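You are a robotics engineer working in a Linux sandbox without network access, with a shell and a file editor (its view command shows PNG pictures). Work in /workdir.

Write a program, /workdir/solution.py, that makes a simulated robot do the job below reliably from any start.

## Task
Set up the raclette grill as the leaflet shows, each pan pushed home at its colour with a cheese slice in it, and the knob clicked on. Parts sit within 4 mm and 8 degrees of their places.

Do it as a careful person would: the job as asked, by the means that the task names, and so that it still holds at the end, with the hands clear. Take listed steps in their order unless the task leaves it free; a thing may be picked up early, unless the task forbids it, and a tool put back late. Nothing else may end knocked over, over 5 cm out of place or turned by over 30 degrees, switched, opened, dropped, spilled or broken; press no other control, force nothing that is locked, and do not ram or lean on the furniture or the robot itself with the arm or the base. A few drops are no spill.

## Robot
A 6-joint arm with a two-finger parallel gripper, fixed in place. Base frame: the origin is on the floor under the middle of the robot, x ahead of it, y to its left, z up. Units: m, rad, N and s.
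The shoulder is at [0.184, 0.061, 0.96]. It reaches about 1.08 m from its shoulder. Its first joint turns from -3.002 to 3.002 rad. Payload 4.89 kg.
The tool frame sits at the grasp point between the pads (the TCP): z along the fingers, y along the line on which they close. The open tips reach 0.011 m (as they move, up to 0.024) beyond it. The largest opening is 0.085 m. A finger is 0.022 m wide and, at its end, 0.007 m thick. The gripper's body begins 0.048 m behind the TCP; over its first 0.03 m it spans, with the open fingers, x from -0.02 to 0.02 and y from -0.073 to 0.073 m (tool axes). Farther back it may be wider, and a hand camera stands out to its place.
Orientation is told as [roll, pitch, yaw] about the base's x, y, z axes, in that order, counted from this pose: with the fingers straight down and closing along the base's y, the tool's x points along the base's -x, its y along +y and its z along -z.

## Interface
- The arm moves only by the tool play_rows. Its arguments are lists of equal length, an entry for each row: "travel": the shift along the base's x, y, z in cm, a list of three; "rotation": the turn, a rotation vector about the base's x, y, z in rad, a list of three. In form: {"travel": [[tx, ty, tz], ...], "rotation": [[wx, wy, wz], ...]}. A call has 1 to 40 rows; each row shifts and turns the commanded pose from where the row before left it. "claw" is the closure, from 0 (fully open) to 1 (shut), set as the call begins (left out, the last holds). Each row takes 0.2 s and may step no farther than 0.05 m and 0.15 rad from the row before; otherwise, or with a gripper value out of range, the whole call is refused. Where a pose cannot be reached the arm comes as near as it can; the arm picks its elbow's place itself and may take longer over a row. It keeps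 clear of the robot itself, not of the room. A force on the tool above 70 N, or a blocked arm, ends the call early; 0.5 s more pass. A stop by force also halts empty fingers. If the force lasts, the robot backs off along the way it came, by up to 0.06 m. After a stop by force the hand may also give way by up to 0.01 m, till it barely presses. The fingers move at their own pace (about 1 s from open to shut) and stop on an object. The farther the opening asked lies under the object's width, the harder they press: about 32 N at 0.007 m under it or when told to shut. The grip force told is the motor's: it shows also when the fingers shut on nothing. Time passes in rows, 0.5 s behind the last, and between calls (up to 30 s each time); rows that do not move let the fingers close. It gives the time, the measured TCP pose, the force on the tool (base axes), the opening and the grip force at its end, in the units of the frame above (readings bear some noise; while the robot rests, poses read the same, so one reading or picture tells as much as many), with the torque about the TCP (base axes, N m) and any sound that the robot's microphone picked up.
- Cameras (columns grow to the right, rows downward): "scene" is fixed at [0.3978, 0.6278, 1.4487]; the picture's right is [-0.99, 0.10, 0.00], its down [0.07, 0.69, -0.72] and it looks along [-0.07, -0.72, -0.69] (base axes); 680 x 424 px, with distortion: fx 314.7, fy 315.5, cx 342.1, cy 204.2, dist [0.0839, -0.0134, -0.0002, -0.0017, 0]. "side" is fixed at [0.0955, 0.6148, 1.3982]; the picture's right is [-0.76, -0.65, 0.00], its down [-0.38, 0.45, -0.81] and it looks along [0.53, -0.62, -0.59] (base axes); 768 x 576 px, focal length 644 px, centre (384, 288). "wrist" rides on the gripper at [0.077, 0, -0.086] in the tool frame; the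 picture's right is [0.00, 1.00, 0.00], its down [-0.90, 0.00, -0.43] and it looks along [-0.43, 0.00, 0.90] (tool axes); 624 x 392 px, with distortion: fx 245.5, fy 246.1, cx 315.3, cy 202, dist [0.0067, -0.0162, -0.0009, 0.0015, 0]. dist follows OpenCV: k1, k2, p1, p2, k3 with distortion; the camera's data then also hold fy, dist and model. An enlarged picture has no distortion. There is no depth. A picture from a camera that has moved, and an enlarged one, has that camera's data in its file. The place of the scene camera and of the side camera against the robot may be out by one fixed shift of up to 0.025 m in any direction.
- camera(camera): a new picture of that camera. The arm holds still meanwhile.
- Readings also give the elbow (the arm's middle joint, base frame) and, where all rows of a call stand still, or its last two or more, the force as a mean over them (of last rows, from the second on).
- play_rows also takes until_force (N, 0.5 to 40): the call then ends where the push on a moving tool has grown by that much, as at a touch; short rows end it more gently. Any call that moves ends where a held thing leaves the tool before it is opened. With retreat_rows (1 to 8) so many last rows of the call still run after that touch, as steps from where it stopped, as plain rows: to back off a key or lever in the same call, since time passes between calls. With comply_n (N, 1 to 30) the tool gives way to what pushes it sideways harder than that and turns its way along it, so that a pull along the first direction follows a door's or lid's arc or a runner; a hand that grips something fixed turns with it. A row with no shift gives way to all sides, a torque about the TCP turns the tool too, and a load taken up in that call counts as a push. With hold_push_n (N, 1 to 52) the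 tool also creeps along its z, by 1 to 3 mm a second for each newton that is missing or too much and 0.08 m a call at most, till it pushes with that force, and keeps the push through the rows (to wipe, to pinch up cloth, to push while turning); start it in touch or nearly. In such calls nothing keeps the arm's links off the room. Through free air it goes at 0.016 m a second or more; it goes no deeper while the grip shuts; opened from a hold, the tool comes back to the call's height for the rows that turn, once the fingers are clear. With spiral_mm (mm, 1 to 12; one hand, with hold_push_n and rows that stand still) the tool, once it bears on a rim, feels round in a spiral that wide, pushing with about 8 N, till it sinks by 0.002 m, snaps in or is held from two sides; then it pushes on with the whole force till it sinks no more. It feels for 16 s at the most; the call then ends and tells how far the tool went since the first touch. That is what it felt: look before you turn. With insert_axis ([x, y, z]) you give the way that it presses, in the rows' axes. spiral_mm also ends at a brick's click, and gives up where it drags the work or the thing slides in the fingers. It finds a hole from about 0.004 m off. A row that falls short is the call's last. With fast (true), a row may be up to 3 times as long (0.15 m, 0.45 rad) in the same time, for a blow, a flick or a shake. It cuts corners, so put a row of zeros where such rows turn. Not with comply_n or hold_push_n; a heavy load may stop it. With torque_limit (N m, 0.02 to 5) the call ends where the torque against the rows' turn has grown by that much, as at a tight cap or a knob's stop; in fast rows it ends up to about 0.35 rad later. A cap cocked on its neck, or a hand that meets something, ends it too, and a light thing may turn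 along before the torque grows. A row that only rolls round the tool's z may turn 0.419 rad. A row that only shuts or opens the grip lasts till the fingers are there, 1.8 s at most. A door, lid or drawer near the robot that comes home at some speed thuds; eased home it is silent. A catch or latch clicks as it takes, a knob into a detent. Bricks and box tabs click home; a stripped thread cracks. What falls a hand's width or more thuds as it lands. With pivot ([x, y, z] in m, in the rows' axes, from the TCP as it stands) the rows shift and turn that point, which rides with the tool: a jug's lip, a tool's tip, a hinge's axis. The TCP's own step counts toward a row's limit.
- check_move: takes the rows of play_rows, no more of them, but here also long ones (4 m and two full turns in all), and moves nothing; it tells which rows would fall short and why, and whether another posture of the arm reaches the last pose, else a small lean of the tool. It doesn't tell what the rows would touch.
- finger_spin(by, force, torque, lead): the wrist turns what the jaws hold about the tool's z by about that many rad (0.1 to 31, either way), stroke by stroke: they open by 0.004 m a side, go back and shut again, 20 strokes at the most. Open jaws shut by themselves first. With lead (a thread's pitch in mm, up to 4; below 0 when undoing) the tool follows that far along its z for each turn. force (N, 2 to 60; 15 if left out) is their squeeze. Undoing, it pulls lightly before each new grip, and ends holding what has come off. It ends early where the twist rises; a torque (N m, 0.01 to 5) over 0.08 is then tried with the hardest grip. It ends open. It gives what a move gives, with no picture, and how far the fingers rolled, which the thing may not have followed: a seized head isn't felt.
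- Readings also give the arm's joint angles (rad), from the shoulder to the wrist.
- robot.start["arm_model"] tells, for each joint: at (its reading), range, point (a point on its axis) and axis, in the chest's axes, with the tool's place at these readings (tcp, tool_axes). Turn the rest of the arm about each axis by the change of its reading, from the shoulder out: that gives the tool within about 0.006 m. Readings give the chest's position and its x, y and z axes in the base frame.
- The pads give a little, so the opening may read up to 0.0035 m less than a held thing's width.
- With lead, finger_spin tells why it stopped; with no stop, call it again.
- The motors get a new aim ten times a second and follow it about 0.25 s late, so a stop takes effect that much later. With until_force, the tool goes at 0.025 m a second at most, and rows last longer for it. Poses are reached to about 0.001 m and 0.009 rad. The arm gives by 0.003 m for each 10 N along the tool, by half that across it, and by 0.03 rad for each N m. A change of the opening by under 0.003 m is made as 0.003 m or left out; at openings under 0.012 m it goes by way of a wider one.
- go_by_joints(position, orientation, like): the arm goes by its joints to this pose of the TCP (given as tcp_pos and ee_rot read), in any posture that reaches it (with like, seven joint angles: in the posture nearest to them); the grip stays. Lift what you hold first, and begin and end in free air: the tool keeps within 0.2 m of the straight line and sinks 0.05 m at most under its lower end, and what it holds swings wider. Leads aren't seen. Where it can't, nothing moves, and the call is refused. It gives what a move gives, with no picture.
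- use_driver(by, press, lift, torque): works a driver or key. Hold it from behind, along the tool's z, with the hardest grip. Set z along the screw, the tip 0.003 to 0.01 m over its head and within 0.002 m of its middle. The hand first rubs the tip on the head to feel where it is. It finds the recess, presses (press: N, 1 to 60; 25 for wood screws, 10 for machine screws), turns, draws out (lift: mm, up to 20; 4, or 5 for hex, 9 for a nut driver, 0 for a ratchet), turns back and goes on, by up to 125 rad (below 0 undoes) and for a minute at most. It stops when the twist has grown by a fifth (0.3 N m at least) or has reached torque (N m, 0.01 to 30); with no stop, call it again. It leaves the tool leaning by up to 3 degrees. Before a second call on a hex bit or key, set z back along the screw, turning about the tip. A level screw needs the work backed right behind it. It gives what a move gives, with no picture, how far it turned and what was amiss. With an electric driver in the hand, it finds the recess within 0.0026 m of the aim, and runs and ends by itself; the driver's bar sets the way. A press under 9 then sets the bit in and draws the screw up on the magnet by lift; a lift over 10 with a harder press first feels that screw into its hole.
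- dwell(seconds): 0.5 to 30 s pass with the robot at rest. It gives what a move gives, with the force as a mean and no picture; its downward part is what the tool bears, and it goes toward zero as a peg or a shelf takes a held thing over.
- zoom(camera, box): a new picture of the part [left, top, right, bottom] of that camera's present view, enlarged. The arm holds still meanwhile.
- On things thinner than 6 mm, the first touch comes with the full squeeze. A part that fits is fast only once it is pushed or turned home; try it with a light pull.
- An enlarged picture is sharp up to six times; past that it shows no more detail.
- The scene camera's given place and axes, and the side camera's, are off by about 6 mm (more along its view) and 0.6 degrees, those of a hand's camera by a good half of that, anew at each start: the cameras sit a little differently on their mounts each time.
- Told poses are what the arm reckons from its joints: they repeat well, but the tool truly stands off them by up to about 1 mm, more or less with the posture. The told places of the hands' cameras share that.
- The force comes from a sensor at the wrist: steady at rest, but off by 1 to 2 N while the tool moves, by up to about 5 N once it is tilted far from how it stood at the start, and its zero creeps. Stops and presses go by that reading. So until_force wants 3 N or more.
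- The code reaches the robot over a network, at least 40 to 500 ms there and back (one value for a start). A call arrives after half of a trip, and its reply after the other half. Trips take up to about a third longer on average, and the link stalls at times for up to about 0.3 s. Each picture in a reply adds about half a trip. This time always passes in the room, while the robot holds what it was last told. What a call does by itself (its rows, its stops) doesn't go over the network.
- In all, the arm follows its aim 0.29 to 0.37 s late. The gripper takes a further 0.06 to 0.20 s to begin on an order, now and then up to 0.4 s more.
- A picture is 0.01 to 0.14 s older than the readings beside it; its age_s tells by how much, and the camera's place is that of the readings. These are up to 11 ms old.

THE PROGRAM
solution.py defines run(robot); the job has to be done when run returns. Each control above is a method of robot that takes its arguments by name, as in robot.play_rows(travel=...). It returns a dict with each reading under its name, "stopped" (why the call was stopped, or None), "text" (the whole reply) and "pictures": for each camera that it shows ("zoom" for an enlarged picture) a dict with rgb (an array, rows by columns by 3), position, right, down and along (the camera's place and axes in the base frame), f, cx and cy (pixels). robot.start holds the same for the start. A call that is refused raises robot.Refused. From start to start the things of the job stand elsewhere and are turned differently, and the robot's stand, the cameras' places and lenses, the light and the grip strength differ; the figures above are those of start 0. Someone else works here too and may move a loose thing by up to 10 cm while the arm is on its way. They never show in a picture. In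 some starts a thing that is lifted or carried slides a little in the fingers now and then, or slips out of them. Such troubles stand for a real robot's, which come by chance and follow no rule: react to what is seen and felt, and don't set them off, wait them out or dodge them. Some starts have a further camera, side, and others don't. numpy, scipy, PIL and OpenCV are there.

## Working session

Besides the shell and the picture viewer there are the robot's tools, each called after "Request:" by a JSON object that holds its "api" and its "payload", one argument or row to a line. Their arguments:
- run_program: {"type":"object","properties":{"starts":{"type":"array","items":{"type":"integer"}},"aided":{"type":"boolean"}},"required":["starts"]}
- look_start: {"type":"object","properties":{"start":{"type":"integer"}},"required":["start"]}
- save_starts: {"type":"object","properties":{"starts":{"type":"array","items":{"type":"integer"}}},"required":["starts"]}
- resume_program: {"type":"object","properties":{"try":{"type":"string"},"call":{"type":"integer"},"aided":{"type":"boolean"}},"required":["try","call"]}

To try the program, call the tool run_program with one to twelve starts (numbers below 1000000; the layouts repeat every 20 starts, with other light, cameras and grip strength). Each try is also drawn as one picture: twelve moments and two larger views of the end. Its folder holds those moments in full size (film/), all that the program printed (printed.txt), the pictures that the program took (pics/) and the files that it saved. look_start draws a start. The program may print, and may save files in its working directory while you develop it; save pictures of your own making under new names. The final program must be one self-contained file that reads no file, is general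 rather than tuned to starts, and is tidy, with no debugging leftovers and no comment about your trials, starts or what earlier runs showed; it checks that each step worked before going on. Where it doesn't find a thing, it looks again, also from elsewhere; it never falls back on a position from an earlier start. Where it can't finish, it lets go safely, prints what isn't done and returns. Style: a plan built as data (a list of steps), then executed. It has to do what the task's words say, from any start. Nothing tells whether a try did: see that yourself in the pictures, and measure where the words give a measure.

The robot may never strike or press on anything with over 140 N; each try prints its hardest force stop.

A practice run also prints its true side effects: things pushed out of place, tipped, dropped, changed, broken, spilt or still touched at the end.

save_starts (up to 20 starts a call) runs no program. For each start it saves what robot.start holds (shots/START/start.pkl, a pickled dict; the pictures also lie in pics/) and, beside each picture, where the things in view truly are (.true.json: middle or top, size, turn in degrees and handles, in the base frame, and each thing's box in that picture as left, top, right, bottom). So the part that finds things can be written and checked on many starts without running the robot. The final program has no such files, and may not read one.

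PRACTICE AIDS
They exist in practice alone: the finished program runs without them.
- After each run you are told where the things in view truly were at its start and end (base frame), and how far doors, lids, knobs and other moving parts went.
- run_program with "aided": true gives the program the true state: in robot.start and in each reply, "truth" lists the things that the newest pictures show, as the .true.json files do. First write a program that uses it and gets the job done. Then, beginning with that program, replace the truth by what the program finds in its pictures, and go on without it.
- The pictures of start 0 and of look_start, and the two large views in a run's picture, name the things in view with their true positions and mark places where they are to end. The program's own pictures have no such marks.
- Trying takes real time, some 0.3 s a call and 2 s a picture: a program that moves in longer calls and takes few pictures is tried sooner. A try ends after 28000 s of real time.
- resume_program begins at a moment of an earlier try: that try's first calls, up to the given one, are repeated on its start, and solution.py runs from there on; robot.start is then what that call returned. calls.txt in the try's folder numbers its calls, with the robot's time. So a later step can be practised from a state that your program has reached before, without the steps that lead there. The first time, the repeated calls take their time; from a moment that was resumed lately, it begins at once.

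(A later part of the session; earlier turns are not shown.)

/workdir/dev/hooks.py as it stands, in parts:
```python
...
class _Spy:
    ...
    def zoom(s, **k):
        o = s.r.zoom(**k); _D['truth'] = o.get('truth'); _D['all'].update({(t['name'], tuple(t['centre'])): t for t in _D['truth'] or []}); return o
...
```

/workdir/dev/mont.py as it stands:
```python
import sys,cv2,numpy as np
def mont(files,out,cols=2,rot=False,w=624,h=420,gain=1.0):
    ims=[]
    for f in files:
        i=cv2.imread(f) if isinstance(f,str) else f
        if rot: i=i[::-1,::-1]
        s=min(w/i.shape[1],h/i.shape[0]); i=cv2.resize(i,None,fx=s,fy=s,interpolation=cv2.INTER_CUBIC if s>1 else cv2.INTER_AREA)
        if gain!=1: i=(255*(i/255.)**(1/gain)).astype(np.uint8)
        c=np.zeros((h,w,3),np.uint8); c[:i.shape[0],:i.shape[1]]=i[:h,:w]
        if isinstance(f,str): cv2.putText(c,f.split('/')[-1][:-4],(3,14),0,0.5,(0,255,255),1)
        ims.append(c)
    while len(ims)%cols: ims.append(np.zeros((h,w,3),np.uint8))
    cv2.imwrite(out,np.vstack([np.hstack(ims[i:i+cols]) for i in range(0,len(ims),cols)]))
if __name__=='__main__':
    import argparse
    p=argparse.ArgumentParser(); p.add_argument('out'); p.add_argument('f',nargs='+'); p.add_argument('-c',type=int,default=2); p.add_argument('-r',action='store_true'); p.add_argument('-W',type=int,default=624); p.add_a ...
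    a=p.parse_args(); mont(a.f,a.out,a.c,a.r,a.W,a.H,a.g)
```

```bash
cd /workdir; cat src/70_job.py; cat dev/hooks.py dev/off.py dev/build.sh dev/devbuild.sh
```

```text
# ---------------------------------------------------------------- the job

TRIES = 6
HOVER = 70
NUDGES = [shift(x, y) for x, y in ((0, 0), (0, 0), (2, 0), (-2, 0), (0, 2), (0, -2))]


@dataclass(eq=False)
class Step:
    """Bring the part to its seat on the base."""
    words: str
    part: Part
    base: Part
    seat: np.ndarray
    look_first: bool = False  # the base can't be seen once the part is in hand
    tries: int = 0
    placings: int = 0

    @property
    def goal(self):
        return self.base.pose @ self.seat

    @property
    def done(self):
        """Whether the part was seen at its seat. It is set again only once for a small error."""
        if self.part.doubtful or not (self.part.known and self.base.known):
            return False
        distance, angle = self.part.kind.tolerance if self.placings < 2 else np.maximum(self.part.kind.tolerance, ALLOWED)
        errors = [inv(self.goal) @ self.part.pose @ twin for twin in self.part.kind.twins]
        return any(norm(spot(error)) < distance and norm(turn_of(error)) < angle and slant(error[:3, 2]) < ALLOWED[1]
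                   for error in errors)


def lane_colours(views, grill):
    """The colours of the tabs before the lanes, from the slot end on."""
    def likeness(colour, x):
        tab = moved(grill, [(x + dx, y, z) for dx in (-12, 0, 12) for y, z in ((-56, 13), (-53, 20))])
        return sum(sample(view.map(colour), view.project(tab)).sum() for view in views)

    return max(itertools.permutations(PAN_COLOURS), key=lambda order: sum(map(likeness, order, LANES)))


def make_plan(grill, colours):
    """The leaflet's steps. The heating rods bar the way to a pan that is home, so each gets its slice first."""
    plan = []
    for colour, x in reversed(list(zip(colours, LANES))):
        part = Part(f"{colour} pan", pan_kind(colour))
        plan += [Step(f"lay a slice in the {part.name}", Part("cheese slice", SLICE_KIND), part, shift(0, BOWL, 4)),
                 Step(f"push the {part.name} home", part, grill, shift(x, -36, 20), look_first=True)]
    for name, shape, side in (("ribbed plate", RIBBED, -1), ("pancake plate", PANCAKE, 1)):
        plan += [Step(f"set the {name} on", Part(name, plate_kind(shape, side)), grill, shift(69 * side, 0, 74))]
    plan += [Step("click the knob on", Part("knob", KNOB_KIND), grill, shift(*SHAFT, 79))]
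    return plan + [Step(f"stand scraper {n} in its slot", Part("scraper", SCRAPER_KIND), grill, shift(*slot, 40) @ turn(z=90))
                   for n, slot in enumerate(SLOTS, 1)]


class Worker:
    def __init__(self, scene):
        self.scene, self.arm = scene, scene.arm
        self.part, self.grasp, self.origin = None, None, None  # what was gripped last, how, and where
        self.arm.still_holds = self.holds

    def choose(self, step):
        """The best way to grip the part that is clear and well in reach both where it lies and at its seat."""
        part, kind = step.part, step.part.kind
        here, there = self.scene.obstacles(), self.scene.obstacles([part, *self.scene.riders(part)])
        options = []
        for (rank, grasp), twin, ending in itertools.product(enumerate(kind.grasps), kind.twins, kind.endings):
            pick, put = part.pose @ twin @ grasp.tool, step.goal @ ending @ grasp.tool
            leans = [slant(-tool[:3, 2]) for tool in (pick, put)]
            twists = [abs(bearing(tool)[3] - wrist_middle(tool)) for tool in (pick, put)]
            if max(leans) < 52 and max(twists) < 160:
                swing = abs(bearing(pick)[3] - bearing(put)[3])
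                options.append((30 * rank + sum(leans) / 2 + 2 * ending[2, 3] + (swing + sum(twists)) / 20,
                                grasp, twin, ending, pick, put))
        for _, grasp, twin, ending, pick, put in sorted(options, key=lambda option: option[0]):
            entry = step.goal @ shift(*kind.entry) @ ending @ grasp.tool
            for spare in (16, 7):
                if clear(self.arm.body(grasp.width + spare), [shift(z=z) @ pick for z in (0, 15, 30, 50)], here, 0.2):
                    if clear(self.arm.body(grasp.width + 6), [put], there, 0.2) and self.arm.reaches(
                            [shift(5, 0, HOVER) @ pick, shift(-5) @ pick, shift(z=HOVER) @ pick,
                             shift(5, 0, 20) @ entry, shift(-5) @ entry, put]):
                        return grasp, twin, ending, spare
                    break
        raise Trouble(f"there is no way to grip the {part.name}")

    def fetch(self, step):
        """Takes the part up, and tells how it is to end."""
        arm, scene, part, kind = self.arm, self.scene, step.part, step.part.kind
        arm.grip(85)
        for _ in range(3):
            grasp, twin, ending, spare = self.choose(step)
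            expected, part.doubtful = part.pose, True
            scene.travel(*[shift(z=HOVER + more) @ part.pose @ twin @ grasp.tool for more in (0, 40)])
            if not scene.refit(part, [arm.view(part.surround(12))], NEARLY):
                raise Trouble(f"the {part.name} is not where it was")
            if apart(kind.shape, expected, part.pose) < 3:
                break
        part.set(part.pose @ twin, part.base)
        pick, unladen = part.pose @ grasp.tool, arm.burden
        arm.grip(grasp.width + spare)
        arm.move(shift(z=35) @ pick)
        if not self.ease([(shift(z=4) @ pick, Leg(SAME, 5)), (pick, Leg(SAME, 2, 4, 2.5))]):
            raise Trouble(f"the fingers met something beside the {part.name}")
        arm.grip(grasp.width - kind.squeeze)
        self.part, self.grasp, self.origin = part, grasp, part.pose
        if not self.gripping():
            raise Trouble(f"the fingers missed the {part.name}")
        off = inv(arm.pose) @ pick
        part.set(arm.pose @ shift(*spot(off) * (1, 0, 1)) @ turn(y=turn_of(off)[1]) @ inv(grasp.tool), arm)
        for rider in scene.riders(part):
            rider.doubtful = True
        self.lift(part, unladen)
        return ending

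    def lift(self, part, unladen):
        """Lifts the part a little, makes sure by its weight that nothing comes along, and takes it out."""
        arm, kind = self.arm, part.kind
        free = arm.move(shift(z=8) @ arm.pose, stride=3, guard=8)
        arm.rest()
        if not free or arm.burden - unladen > kind.weight + 1.5:
            raise Trouble(f"the {part.name} is stuck")
        part.laid_out = False
        out = shift(z=kind.lift - 8) @ part.pose
        if kind.draw and not clear(kind.shape, [out], solids([(GRILL, self.scene.grill.pose)]), 1):
            out = part.pose @ shift(y=-kind.draw)
        if not arm.move(out @ inv(part.local), stride=5, guard=8):
            raise Trouble(f"the {part.name} is caught")

    def ease(self, legs):
        """Goes along (tool pose, leg) pairs and tells whether it came to the end; if not, it backs out."""
        lack, trail = np.zeros(3), []
        for target, leg in legs:
            trail.append(self.arm.pose)
            if not self.arm.move(shift(*lack) @ target, stride=leg.stride, guard=leg.guard):
                short = spot(self.arm.pose) - spot(target) - lack
                if norm(short) > leg.slack:
                    self.arm.move(*reversed(trail), stride=5, guard=10)
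                    return False
                lack[2] += short[2]
        return True

    def gripping(self):
        return abs(self.arm.opening - self.grasp.width + 1) < 3

    def holds(self):
        """Whether the part is still in the fingers. Where the camera sees it there, its pose is corrected."""
        arm, part = self.arm, self.part
        if part is None or part.base is not arm:
            return False
        arm.rest()
        seen = self.gripping() and part.kind.shows and self.scene.refit(
            part, [arm.view(part.surround(12))], *SLID, frame=arm.pose @ shift(z=12), credit=10)
        return seen or self.gripping() and part.kind.squeeze > 10

    def put(self, step, ending):
        """Lines the part up by picture, eases it in and lets it go."""
        arm, scene, part, kind = self.arm, self.scene, step.part, step.part.kind

        def tool(offset):
            return step.goal @ offset @ ending @ inv(part.local)

        for nudge in NUDGES:
            scene.travel(tool(shift(*kind.entry)))
            if not self.holds():
                raise Trouble(f"the {part.name} is no longer in the fingers")
            if not scene.refit(step.base, [arm.view(patch(spot(step.goal), 80, 80))], STEADY, NEARLY, credit=20):
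                step.base.doubtful = True
                raise Trouble(f"the {step.base.name} is not where it was")
            entry = tool(nudge @ shift(*kind.entry))
            arm.move(entry, stride=10)
            if self.ease([(tool(nudge @ leg.end), leg) for leg in kind.way_in]):
                if not kind.clicks or arm.click():
                    step.placings += 1
                    part.set(step.goal, step.base)
                    return self.release()
                if not arm.move(entry, stride=5, guard=8):
                    raise Trouble(f"the {part.name} is caught")
        raise Trouble(f"the {part.name} does not go in")

    def release(self):
        self.arm.grip(self.arm.opening + 12)
        self.arm.move(shift(z=35) @ self.arm.pose, stride=10)

    def let_go(self):
        """After a mishap, sets what is still held back where it came from, or else straight down."""
        arm, part = self.arm, self.part
        if self.holds():
            rest = self.origin @ inv(part.local)
            try:
                if norm(spot(arm.pose) - spot(rest)) > part.kind.lift + 1:
                    self.scene.travel(shift(z=part.kind.lift) @ rest)
            except Trouble:
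                rest = shift(z=self.scene.table[2, 3] - part.surround(0)[:, 2].min()) @ arm.pose
            with suppress(Trouble):
                arm.move(rest, stride=2, guard=4)
        if part is not None and part.base is arm:
            near = norm(spot(part.pose) - spot(self.origin)) < 10
            part.set(None if part.laid_out else self.origin if near else part.pose)
        with suppress(Trouble):
            self.release()

    def attempt(self, step):
        """One try at a step: makes sure of where things are, moves the part if need be, and checks it."""
        scene, part = self.scene, step.part
        step.tries += 1
        step.base.doubtful |= step.look_first
        try:
            for thing in (scene.grill, step.base, part):
                scene.locate(thing)
            if not step.done:
                self.put(step, self.fetch(step))
                scene.locate(part)
        except Trouble as trouble:
            print(f"To {step.words}: {trouble}.")
            self.let_go()

    def carry_out(self, plan):
        while step := next((step for step in plan if not step.done and step.tries < TRIES), None):
            self.attempt(step)


def run(robot):
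    scene = Scene(Arm(robot))
    try:
        plan = make_plan(scene.grill, lane_colours(scene.survey(), scene.grill.pose))
        scene.parts = sorted((step.part for step in plan), key=lambda part: -part.kind.least_support * (not part.kind.holder))
        scene.take_stock()
    except Trouble as trouble:
        print(f"Nothing is done: {trouble}.")
        return
    worker = Worker(scene)
    worker.carry_out(plan)
    with suppress(Trouble):
        scene.inspect()
    worker.carry_out(plan)
    with suppress(Trouble):
        scene.travel(*[stance(500, y, scene.table[2, 3] + 330, 0) for y in (0, -200)])
    for step in plan:
        if not step.done:
            print(f"Not done: {step.words}.")


# ======== development hooks (not part of the final program)
import pickle as _pk, time as _tm, traceback as _tb, sys as _sys
np.set_printoptions(precision=1, suppress=True, linewidth=200)
_D = dict(n=0, truth=None, t=0, fits=[], sup=[])
_read = Arm.read
def _r(self, reply):
    if reply.get('truth'): _D['truth'] = reply['truth']
    _D['t'] = reply['time']; _D['F'] = reply['wrist_force']; _D['G'] = reply['gripper_force']; s = _read(self, reply)
    for l in reply['text'].splitlines():
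        if 'heard' in l or 'out of reach' in l: print(f"      ! {_D['t']:.0f}s", l[:150])
    if s and 'changed by as much' not in s: print(f"      ! {_D['t']:.0f}s stopped", s[:90], spot(self.pose))
    return s
Arm.read = _r
_view = Arm.view
def _v(self, points):
    v = _view(self, points)
    _D['n'] += 1; v.n = _D['n']; v.truth = _D['truth']
    _pk.dump(dict(rgb=cv2.imencode('.jpg', np.uint8(_D['rgb']), [1, 97, cv2.IMWRITE_JPEG_SAMPLING_FACTOR, 0x111111])[1], told=v.told, tool=v.tool, opening=v.opening, mount=v.mount, f=v.focal, c=v.centre, truth=v.truth), open(f'v{v.n:03d}.pk', 'wb'))
    return v
Arm.view = _v
_vi = View.__init__
def _vinit(self, picture, *a): _D['rgb'] = picture['rgb']; _vi(self, picture, *a)
View.__init__ = _vinit
def _nm(part): return {'cheese slice': 'slice'}.get(part.name, part.name.split()[0])
def _err(part, truth):
    c = part.middle + (0, 0, -2)*np.array(part.name == 'grill'); T = [t for t in (truth or []) if _nm(part) in t['name']]
    if not T: return ''
    t = min(T, key=lambda t: norm(1000*np.array(t['centre'])-c)); q = part.pose
    return f"err {c-1000*np.array(t['centre'])} yaw {(heading(q)-t['yaw']+45)%90-45:.1f} tilt {slant(q[:3,2]):.1f}/{t['tilt']}"
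_fit = fit
def fit(*a, **k):
    q, s = _fit(*a, **k); _D['sup'].append((s, q)); return q, s
def _pack(screens, c): return [([(x.colour, x.points, isinstance(x, Hollow)) for x in sh], p) for sh, p in screens if norm(spot(p)-c) < 250]
_refit = Scene.refit
def _rf(self, part, views, *spreads, **k):
    _D['sup'] = []; prior, c = part.pose, part.middle; ok = _refit(self, part, views, *spreads, **k); who = _sys._getframe(1).f_code.co_name
    F = views[-1].tool[:3, :3] if spreads[0] is IN_HAND else np.eye(3); S = [s for s, q in _D['sup']]
    used = [i for i, (s, q) in enumerate(_D['sup']) if np.allclose(q, part.pose, atol=1e-6)]
    if who != 'square': print(f"    {'fit' if ok else 'FAIL'} {who} {_nm(part)} v{[v.n for v in views]} sup {S[0]:.2f}" + (f"->{S[used[0]]:.2f}#{used[0]}" if used and used[0] else f"(max {max(S):.2f})" if not ok else '') + f" d {(part.middle-c)@F} {turn_of(part.pose@inv(prior))@F} {_err(part, views[-1].truth)}")
    _D['fits'].append(dict(who=who, name=_nm(part), v=[v.n for v in views], prior=prior, pose=part.pose if ok else max(_D['sup'], key=lambda x: x[0])[1], sup=max(S), spread=spreads[0], frame=k.get('frame'), screens=_pack(self.screens(part), c)))
    return ok
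Scene.refit = _rf
_cand = Scene.candidates
def _cd(self, views, part, *a):
    _D['sup'] = []; r = _cand(self, views, part, *a); who = _sys._getframe(1).f_code.co_name
    if who == 'search':
        print(f"    candidates {part.name} v{[v.n for v in views]}", [(round(s, 2), spot(q).round().tolist(), round(slant(q[:3, 2]))) for s, q in sorted(_D['sup'], key=lambda x: -x[0])[:3]],
              'truth', [(t['centre'], t['yaw'], t['tilt']) for t in (views[0].truth or []) if _nm(part) in t['name']])
        for s, q in sorted(_D['sup'], key=lambda x: -x[0])[:1]: _D['fits'].append(dict(who=who, name=_nm(part), v=[v.n for v in views], prior=q, pose=q, sup=s, spread=LEVEL, frame=None, screens=_pack(self.screens(part), spot(q))))
    return r
Scene.candidates = _cd
_move = Arm.move
def _m(self, *poses, **k):
    ok = _move(self, *poses, **k)
    if k.get('guard') and (not ok or k['stride'] <= 1 or k['guard'] > 5): print(f"    move {k['stride']}/{k['guard']}N {'free' if ok else 'TOUCH'} short {spot(self.pose)-spot(poses[-1])} F {_D['F']} op {self.opening:.1f} g {_D['G']}")
    return ok
Arm.move = _m
_attempt = Worker.attempt
def _p(self, step):
    print(f"[{_D['t']:.0f}s] {step.words} try {step.tries+1}"); _attempt(self, step)
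    if step.part.known and step.base.known:
        e = min([inv(step.goal) @ step.part.pose @ t for t in step.part.kind.twins], key=lambda e: norm(turn_of(e))); print('    DONE' if step.done else '    UNDONE', spot(e), turn_of(e))
Worker.attempt = _p
_choose = Worker.choose
def _c(self, step):
    r = _choose(self, step); print('    choose', step.part.kind.grasps.index(r[0]), 'pick', bearing(step.part.pose@r[1]@r[0].tool).round(), 'put', bearing(step.goal@r[2]@r[0].tool).round(), r[3]); return r
Worker.choose = _c
_stock = Scene.take_stock
def _s(self):
    print('mount', spot(self.arm.mount), turn_of(self.arm.mount), 'grill', spot(self.grill.pose), round(heading(self.grill.pose), 1), 'trays', [(spot(t).round(), round(heading(t), 1)) for t in self.trays]); _stock(self)
    for p in self.parts:
        e = _err(p, list(_D['all'].values())) if p.known else 'MISSING'
        print('  stock', p.name, p.middle.round() if p.known else '', round(heading(p.pose)) if p.known else '', e)
Scene.take_stock = _s
_run = run
_D['all'] = {}
class _Spy:
    def __init__(s, r): s.__dict__['r'] = r
    def __getattr__(s, k): return getattr(s.r, k)
    def zoom(s, **k):
        o = s.r.zoom(**k); _D['truth'] = o.get('truth'); _D['all'].update({(t['name'], tuple(t['centre'])): t for t in _D['truth'] or []}); return o
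def run(robot):
    try: _run(_Spy(robot))
    except Exception: print(_tb.format_exc())
    _pk.dump(_D['fits'], open('fits.pk', 'wb')); print('end', _D['t'], 'cpu', _tm.process_time(), '\n'*3000)
from t import *
import json
class Stub:
    class Refused(Exception): pass
    def __init__(s,st): s.start=st
    def check_move(s,**k): return {'text':'every row is in reach'}
def world(n):
    st=pickle.load(open(f'/workdir/shots/{n}/start.pkl','rb')); T={}
    for f in glob.glob(f'/workdir/shots/{n}/pics/*.true.json'):
        for t in json.load(open(f))['things']: T[(t['name'],tuple(t['centre']))]=t
    items=[true_pose(t) for t in T.values()]
    sc=Scene(Arm(Stub(st))); G=[p for k,_,p in items if k=='grill'][0]; sc.grill.set(G); sc.room=[(ROOM,G)]
    P={k:p for k,_,p in items}
    sc.trays=[shift(*((spot(P['red'])+spot(P['blue']))/2+[0,34,-6])),shift(*(np.mean([spot(p) for k,_,p in items if k=='scraper'],0)+[20,88,-6]))]
    def stock():
        left=list(items)
        for part in sc.parts:
            i=[j for j,(k,_,p) in enumerate(left) if k in part.name][0]; p=left.pop(i)[2]; part.set(p); part.doubtful=False
            if part.kind.holder: sc.holders.append((part.kind.holder,p))
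    sc.take_stock=stock
    return sc,make_plan(sc,PAN_COLOURS)
def gaps(body,pose,obs):
    r=[(round(b.at(pose).gap(o),1),i,o.middle.round().tolist()) for i,b in enumerate(body) for o in obs]; return sorted(r)[:3]
if __name__=='__main__':
    sc,plan=world(int(sys.argv[1])); w=Worker(sc)
    for step in plan:
        try:
            g,tw,e,sp=w.choose(step); print(step.words,g,bearing(step.part.pose@tw@g.tool).round(),bearing(step.goal@e@g.tool).round(),sp)
        except Trouble as t:
            print(step.words,t); k=step.part.kind; g=k.grasps[0]
            tw=min(k.twins,key=lambda tw:slant(-(step.part.pose@tw@g.tool)[:3,2])+abs(bearing(step.part.pose@tw@g.tool)[3])/10)
            print('  pick',bearing(step.part.pose@tw@g.tool).round(),gaps(sc.arm.body(g.width+16),step.part.pose@tw@g.tool,sc.obstacles()))
            for e in k.endings: print('  put',bearing(step.goal@e@g.tool).round(),gaps(sc.arm.body(g.width+6),step.goal@e@g.tool,sc.obstacles([step.part])))
        step.part.set(step.goal,step.base)
#!/bin/bash
cd /workdir && cat src/[0-9]*.py > ${1:-solution.py}
#!/bin/bash
cd /workdir && cat src/[0-9]*.py dev/hooks.py "$@" > solution.py && python -c "import solution"
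```

```bash
cd /workdir; cat dev/t.py dev/v.py; ls runs; ls v | head -50; nproc; free -g
```

```text
import sys,pickle,glob,importlib.util,subprocess,numpy as np,cv2
subprocess.run(['/workdir/dev/build.sh','/tmp/sol_dev.py'])
sys.path.insert(0,'/tmp'); sys.path.insert(0,'/workdir/dev')
import sol_dev as S
from sol_dev import *
from mont import mont
np.set_printoptions(precision=2,suppress=True,linewidth=200)
def loadv(f,mount=None):
    d=pickle.load(open(f,'rb')); T=shift(*1000*np.array(d['tcp'])); T[:3,:3]=d['R']; pic=d['pic']
    if 'dist' in pic and np.any(pic['dist']):
        K=np.array([[pic['f'],0,pic['cx']],[0,pic['fy'],pic['cy']],[0,0,1]]); K2=K.copy(); K2[1,1]=pic['f']
        pic=dict(pic,rgb=cv2.undistort(pic['rgb'],K,np.array(pic['dist']),None,K2))
    v=View(pic,T,d.get('opening',0.085)*1000,np.eye(4) if mount is None else mount); v.raw=pic['rgb']; v.name=f; v.truth=d.get('truth'); return v
def draw(v,items,scale=2,g=1.2):
    im=cv2.resize((255*(v.raw[:,:,::-1]/255.)**(1/g)).astype(np.uint8),None,fx=scale,fy=scale,interpolation=cv2.INTER_CUBIC)
    for shape,T,*c in items:
        for s in shape:
            P=moved(T,s.points)
            if moved(inv(v.camera),P)[:,2].min()<5: continue
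            h=cv2.convexHull(np.float32((v.project(P)+0.5)*scale-0.5))
            cv2.polylines(im,[np.int32(h*16)],True,c[0] if c else ((0,255,0) if s.colour else (255,0,255)),1,cv2.LINE_AA,4)
    return im
def true_pose(t):
    n=t['name']; c=1000*np.array(t['centre']); T=shift(*c)@turn(z=t['yaw'])
    if 'slice' in n: return 'slice',SLICE,T@turn(x=t['tilt'])@shift(z=-4)
    T=T@shift(z=-500*t['size'][2])
    if 'grill' in n: return 'grill',GRILL,T
    if 'plate' in n: k=n.split()[0]; return k,RIBBED if k=='ribbed' else PANCAKE,T
    if 'pan' in n: return n.split()[0],pan(n.split()[0]),T
    if 'knob' in n: return 'knob',KNOB,T
    return 'scraper',SCRAPER,T
def corr2T(c): return shift(*1000*c[:3])@turn(*np.degrees(c[3:]))

def show_edges(v,shape,pose,screens=(),reach=1,scale=1,im=None):
    if im is None: im=draw(v,[],scale)
    e=find_edges(v,shape,pose,reach,list(screens)); sup=e.support()
    for p,q,s in zip(v.project(e.points),v.project(e.points+e.outward*e.gap[:,None]),sup):
        cv2.circle(im,tuple(np.int32(((p+.5)*scale-.5)*16)),16,(0,int(255*s),int(255*(1-s))),-1,cv2.LINE_AA,4)
    return im
from t import *
def loadpk(d,n):
    o=pickle.load(open(f'{d}/v{n:03d}.pk','rb')); rgb=cv2.imdecode(o['rgb'],1); T=o['told']
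    pic=dict(rgb=rgb,position=spot(T)/1000,right=T[:3,0],down=T[:3,1],along=T[:3,2],f=o['f'],cx=o['c'][0],cy=o['c'][1])
    v=View(pic,o['tool'],o['opening'],o['mount']); v.raw=rgb; v.truth=o['truth']; v.n=n; return v
SH=dict(grill=GRILL,ribbed=RIBBED,pancake=PANCAKE,slice=SLICE,knob=KNOB,scraper=SCRAPER,tray=TRAY,**{c:pan(c) for c in PAN_COLOURS})
def fits(d): return pickle.load(open(d+'/fits.pk','rb'))
def scr(f): return [([(Hollow if h and h[0] else Solid)(c,p) for c,p,*h in sh],P) for sh,P in f['screens']]
def rundir(a): return glob.glob(f'/workdir/runs/{a}*')[0]
if __name__=='__main__':
    d=rundir(sys.argv[1]); F=fits(d); ims=[]
    for a in sys.argv[2:]:
        n=int(a); v=loadpk(d,n); im=draw(v,[],1); txt=a
        for f in F:
            if n in f['v']:
                e=find_edges(v,SH[f['name']],f['pose'],1,[v.hand,*scr(f)]); txt+=f" {f['name']} {f['sup']:.2f}"
                for p,s in zip(v.project(e.points),e.support()): cv2.circle(im,tuple(np.int32(p*16)),24,(0,int(255*s),int(255*(1-s))),-1,cv2.LINE_AA,4)
        cv2.putText(im,txt,(4,16),0,0.55,(255,0,255),2); ims.append(im)
    mont(ims,'/workdir/v/a.png',min(3,len(ims)),w=520,h=325)
002_start0
003_start0
004_start0
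005_start1
006_start1
007_start12
007_start3
007_start4
007_start7
008_start10
008_start15
008_start18
008_start5
009_start0
010_start0
011_start0
012_start1
012_start2
012_start3
012_start4
012_start5
012_start6
013_start0
014_start0
015_start0
016_start0
017_start0
017_start6
a.png
leaf.png
m.png
m2.png
scene_all.png
side_all.png
wrist_all.png
2
               total        used        free      shared  buff/cache   available
Mem:               3           0           3           0           0           3
Swap:              0           0           0
```

View /workdir/v/leaf.png

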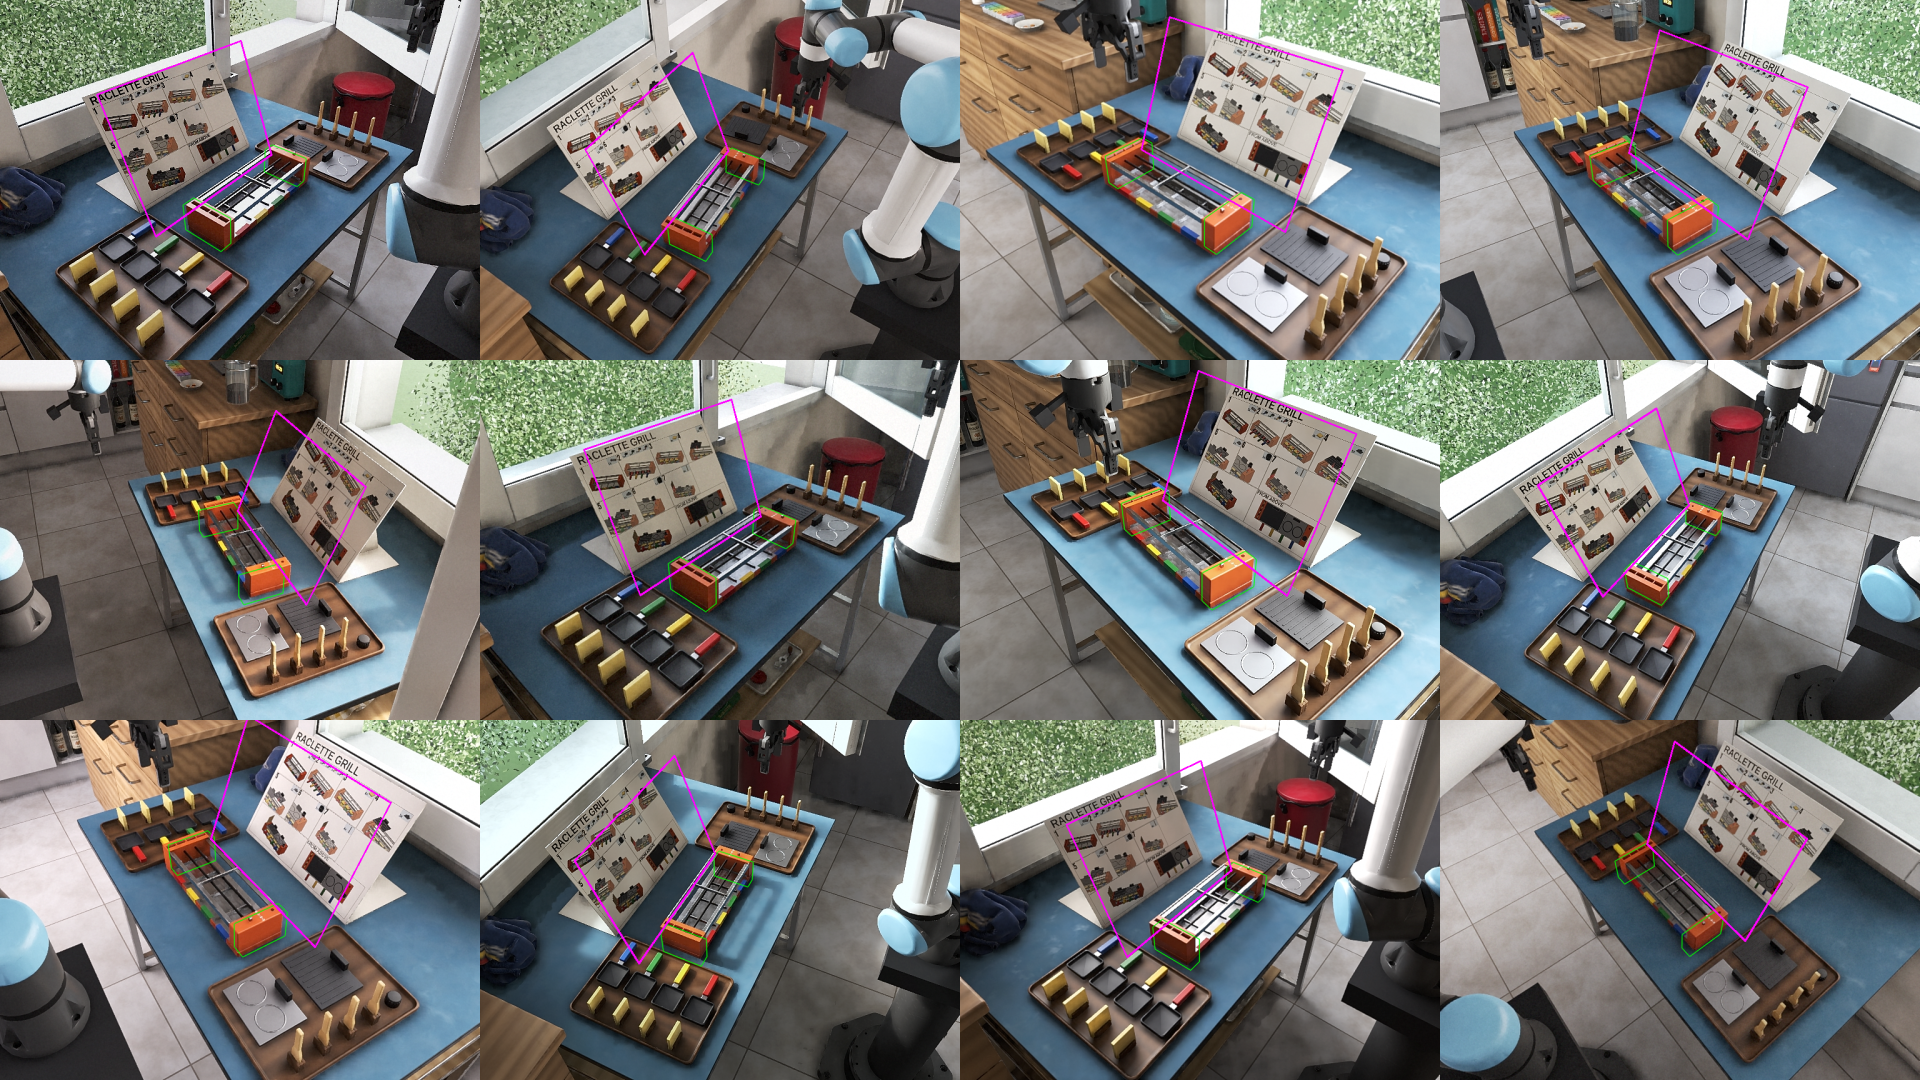

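```bash
cd /workdir; ls runs/017_start0 | grep -v '\.pk' ; ls runs/017_start0/pics | head; ls shots; ls shots/0 shots/0/pics; cat shots/0/pics/*scene.true.json | head -c 2500
```

```text
calls.txt
film
film.png
pics
printed.txt
solution.py
000_scene.json
000_scene.png
000_side.json
000_side.png
000_wrist.json
000_wrist.png
004_zoom.json
004_zoom.png
009_zoom.json
009_zoom.png
0
1
10
11
12
13
14
15
16
17
18
19
2
3
4
5
6
7
8
9
shots/0:
pics
start.pkl

shots/0/pics:
000_scene.json
000_scene.png
000_scene.true.json
000_side.json
000_side.png
000_side.true.json
000_wrist.json
000_wrist.png
000_wrist.true.json
{"time_s": 0.0, "things": [{"name": "raclette grill", "centre": [0.597, -0.009, 0.784], "size": [0.344, 0.112, 0.088], "yaw": -89.0, "tilt": 0, "foot_top_z": [0.74, 0.828], "box": [215, 171, 274, 285]}, {"name": "red raclette pan", "centre": [0.479, 0.275, 0.755], "size": [0.063, 0.134, 0.018], "yaw": 0.0, "tilt": 0, "foot_top_z": [0.746, 0.764], "box": [275, 289, 307, 353]}, {"name": "yellow raclette pan", "centre": [0.558, 0.275, 0.755], "size": [0.063, 0.134, 0.018], "yaw": 0.0, "tilt": 0, "foot_top_z": [0.746, 0.764], "box": [235, 293, 271, 357]}, {"name": "green raclette pan", "centre": [0.637, 0.275, 0.755], "size": [0.063, 0.134, 0.018], "yaw": 0.0, "tilt": 0, "foot_top_z": [0.746, 0.764], "box": [194, 296, 233, 363]}, {"name": "blue raclette pan", "centre": [0.716, 0.275, 0.755], "size": [0.063, 0.134, 0.018], "yaw": 0.0, "tilt": 0, "foot_top_z": [0.746, 0.764], "box": [151, 300, 195, 367]}, {"name": "raclette slice", "centre": [0.493, 0.397, 0.771], "size": [0.05, 0.05, 0.008], "yaw": -90.0, "tilt": 90, "foot_top_z": [0.746, 0.796], "box": [277, 359, 286, 398]}, {"name": "raclette slice", "centre": [0.703, 0.397, 0.771], "size": [0.05, 0.05, 0.008], "yaw": -90.0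, "tilt": 90, "foot_top_z": [0.746, 0.796], "box": [150, 374, 174, 415]}, {"name": "raclette slice", "centre": [0.563, 0.397, 0.771], "size": [0.05, 0.05, 0.008], "yaw": -90.0, "tilt": 90, "foot_top_z": [0.746, 0.796], "box": [237, 364, 250, 403]}, {"name": "raclette slice", "centre": [0.633, 0.397, 0.771], "size": [0.05, 0.05, 0.008], "yaw": -90.0, "tilt": 90, "foot_top_z": [0.746, 0.796], "box": [194, 368, 213, 409]}, {"name": "ribbed plate", "centre": [0.648, -0.3, 0.76], "size": [0.134, 0.104, 0.028], "yaw": -90.0, "tilt": 0, "foot_top_z": [0.746, 0.774], "box": [228, 155, 263, 180]}, {"name": "pancake plate", "centre": [0.511, -0.3, 0.76], "size": [0.134, 0.104, 0.028], "yaw": -90.0, "tilt": 0, "foot_top_z": [0.746, 0.774], "box": [270, 153, 301, 179]}, {"name": "cheese scraper", "centre": [0.662, -0.423, 0.802], "size": [0.02, 0.007, 0.112], "yaw": -90.0, "tilt": 1, "foot_top_z": [0.746, 0.858], "box": [239, 120, 246, 144]}, {"name": "cheese scraper", "centre": [0.606, -0.423, 0.802], "size": [0.02, 0.007, 0.112], "yaw": -90.0, "tilt": 1, "foot_top_z": [0.746, 0.858], "box": [256, 120, 261, 143]}, {"name": "cheese scraper", "centre": [0.55, -0.423, 0.802], "size": [0.02, 0.007, 0.112], "yaw": -90.0, "tilt": 1, "foot_top_z": [0.746, 0.858], "box": [272, 120, 277, 143]}, {"name": "chees
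```

```bash
cd /workdir; ls runs/002_start0/pics runs/003_start0/pics | head -80; head -40 runs/002_start0/calls.txt; ls pics | head
```

```text
runs/002_start0/pics:
000_scene.json
000_scene.png
000_side.json
000_side.png
000_wrist.json
000_wrist.png
002_wrist.json
002_wrist.png
005_wrist.json
005_wrist.png
006_zoom.json
006_zoom.png
007_zoom.json
007_zoom.png
008_zoom.json
008_zoom.png
009_zoom.json
009_zoom.png
010_zoom.json
010_zoom.png
011_zoom.json
011_zoom.png
012_zoom.json
012_zoom.png
013_zoom.json
013_zoom.png
014_zoom.json
014_zoom.png
015_zoom.json
015_zoom.png

runs/003_start0/pics:
000_scene.json
000_scene.png
000_side.json
000_side.png
000_wrist.json
000_wrist.png
004_zoom.json
004_zoom.png
005_zoom.json
005_zoom.png
006_zoom.json
006_zoom.png
007_zoom.json
007_zoom.png
008_zoom.json
008_zoom.png
009_zoom.json
009_zoom.png
011_wrist.json
011_wrist.png
012_wrist.json
012_wrist.png
013_zoom.json
013_zoom.png
014_zoom.json
014_zoom.png
015_zoom.json
015_zoom.png
016_zoom.json
016_zoom.png
019_wrist.json
019_wrist.png
021_wrist.json
021_wrist.png
023_wrist.json
023_wrist.png
026_wrist.json
026_wrist.png
028_wrist.json
028_wrist.png
032_wrist.json
032_wrist.png
033_zoom.json
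033_zoom.png
034_zoom.json
034_zoom.png
038_wrist.json
1 3.2 s play_rows
2 3.3 s camera
3 5.2 s play_rows
4 5.3 s camera
5 5.5 s zoom
6 5.8 s zoom
7 6.0 s zoom
8 6.3 s zoom
9 6.5 s zoom
10 6.8 s zoom
11 7.2 s zoom
12 7.4 s zoom
13 7.7 s zoom
14 7.9 s zoom
```

```bash
cd /workdir/dev; python - <<'E'
import cv2,glob
from mont import mont
f=sorted(glob.glob('/workdir/runs/002_start0/pics/*zoom.png'))
ims=[cv2.imread(x) for x in f[1:5]]
mont(ims,'/workdir/v/a.png',2,w=700,h=440)
E
```

```text
(no output)
```

View /workdir/v/a.png

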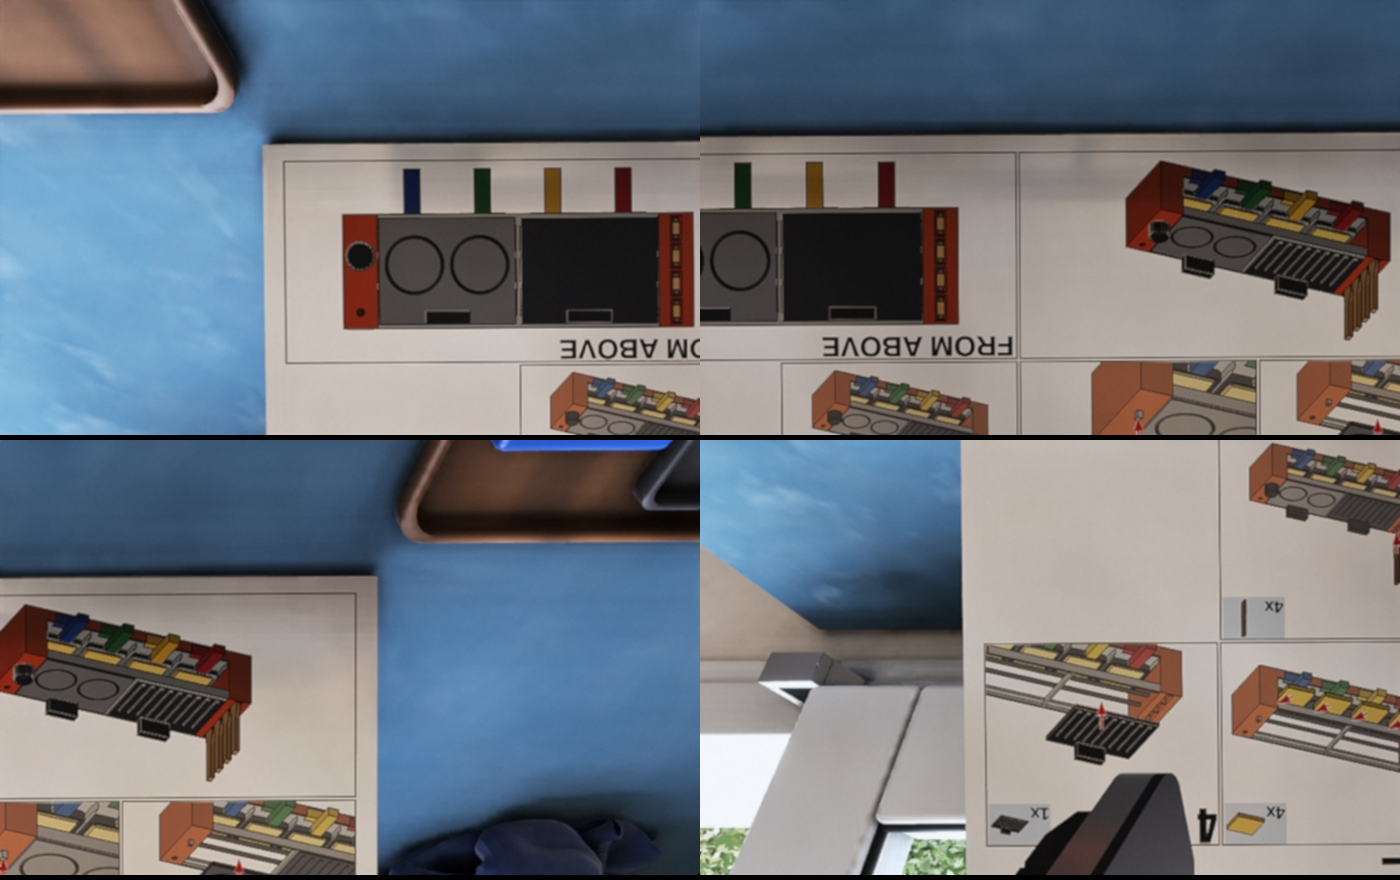

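```bash
cd /workdir/dev; python - <<'E'
import cv2,glob
from mont import mont
f=sorted(glob.glob('/workdir/runs/002_start0/pics/*zoom.png'))
ims=[cv2.rotate(cv2.imread(x),cv2.ROTATE_180) for x in f[5:7]+sorted(glob.glob('/workdir/runs/003_start0/pics/*zoom.png'))[:4]]
mont(ims,'/workdir/v/a.png',2,w=624,h=392)
E
```

```text
(no output)
```

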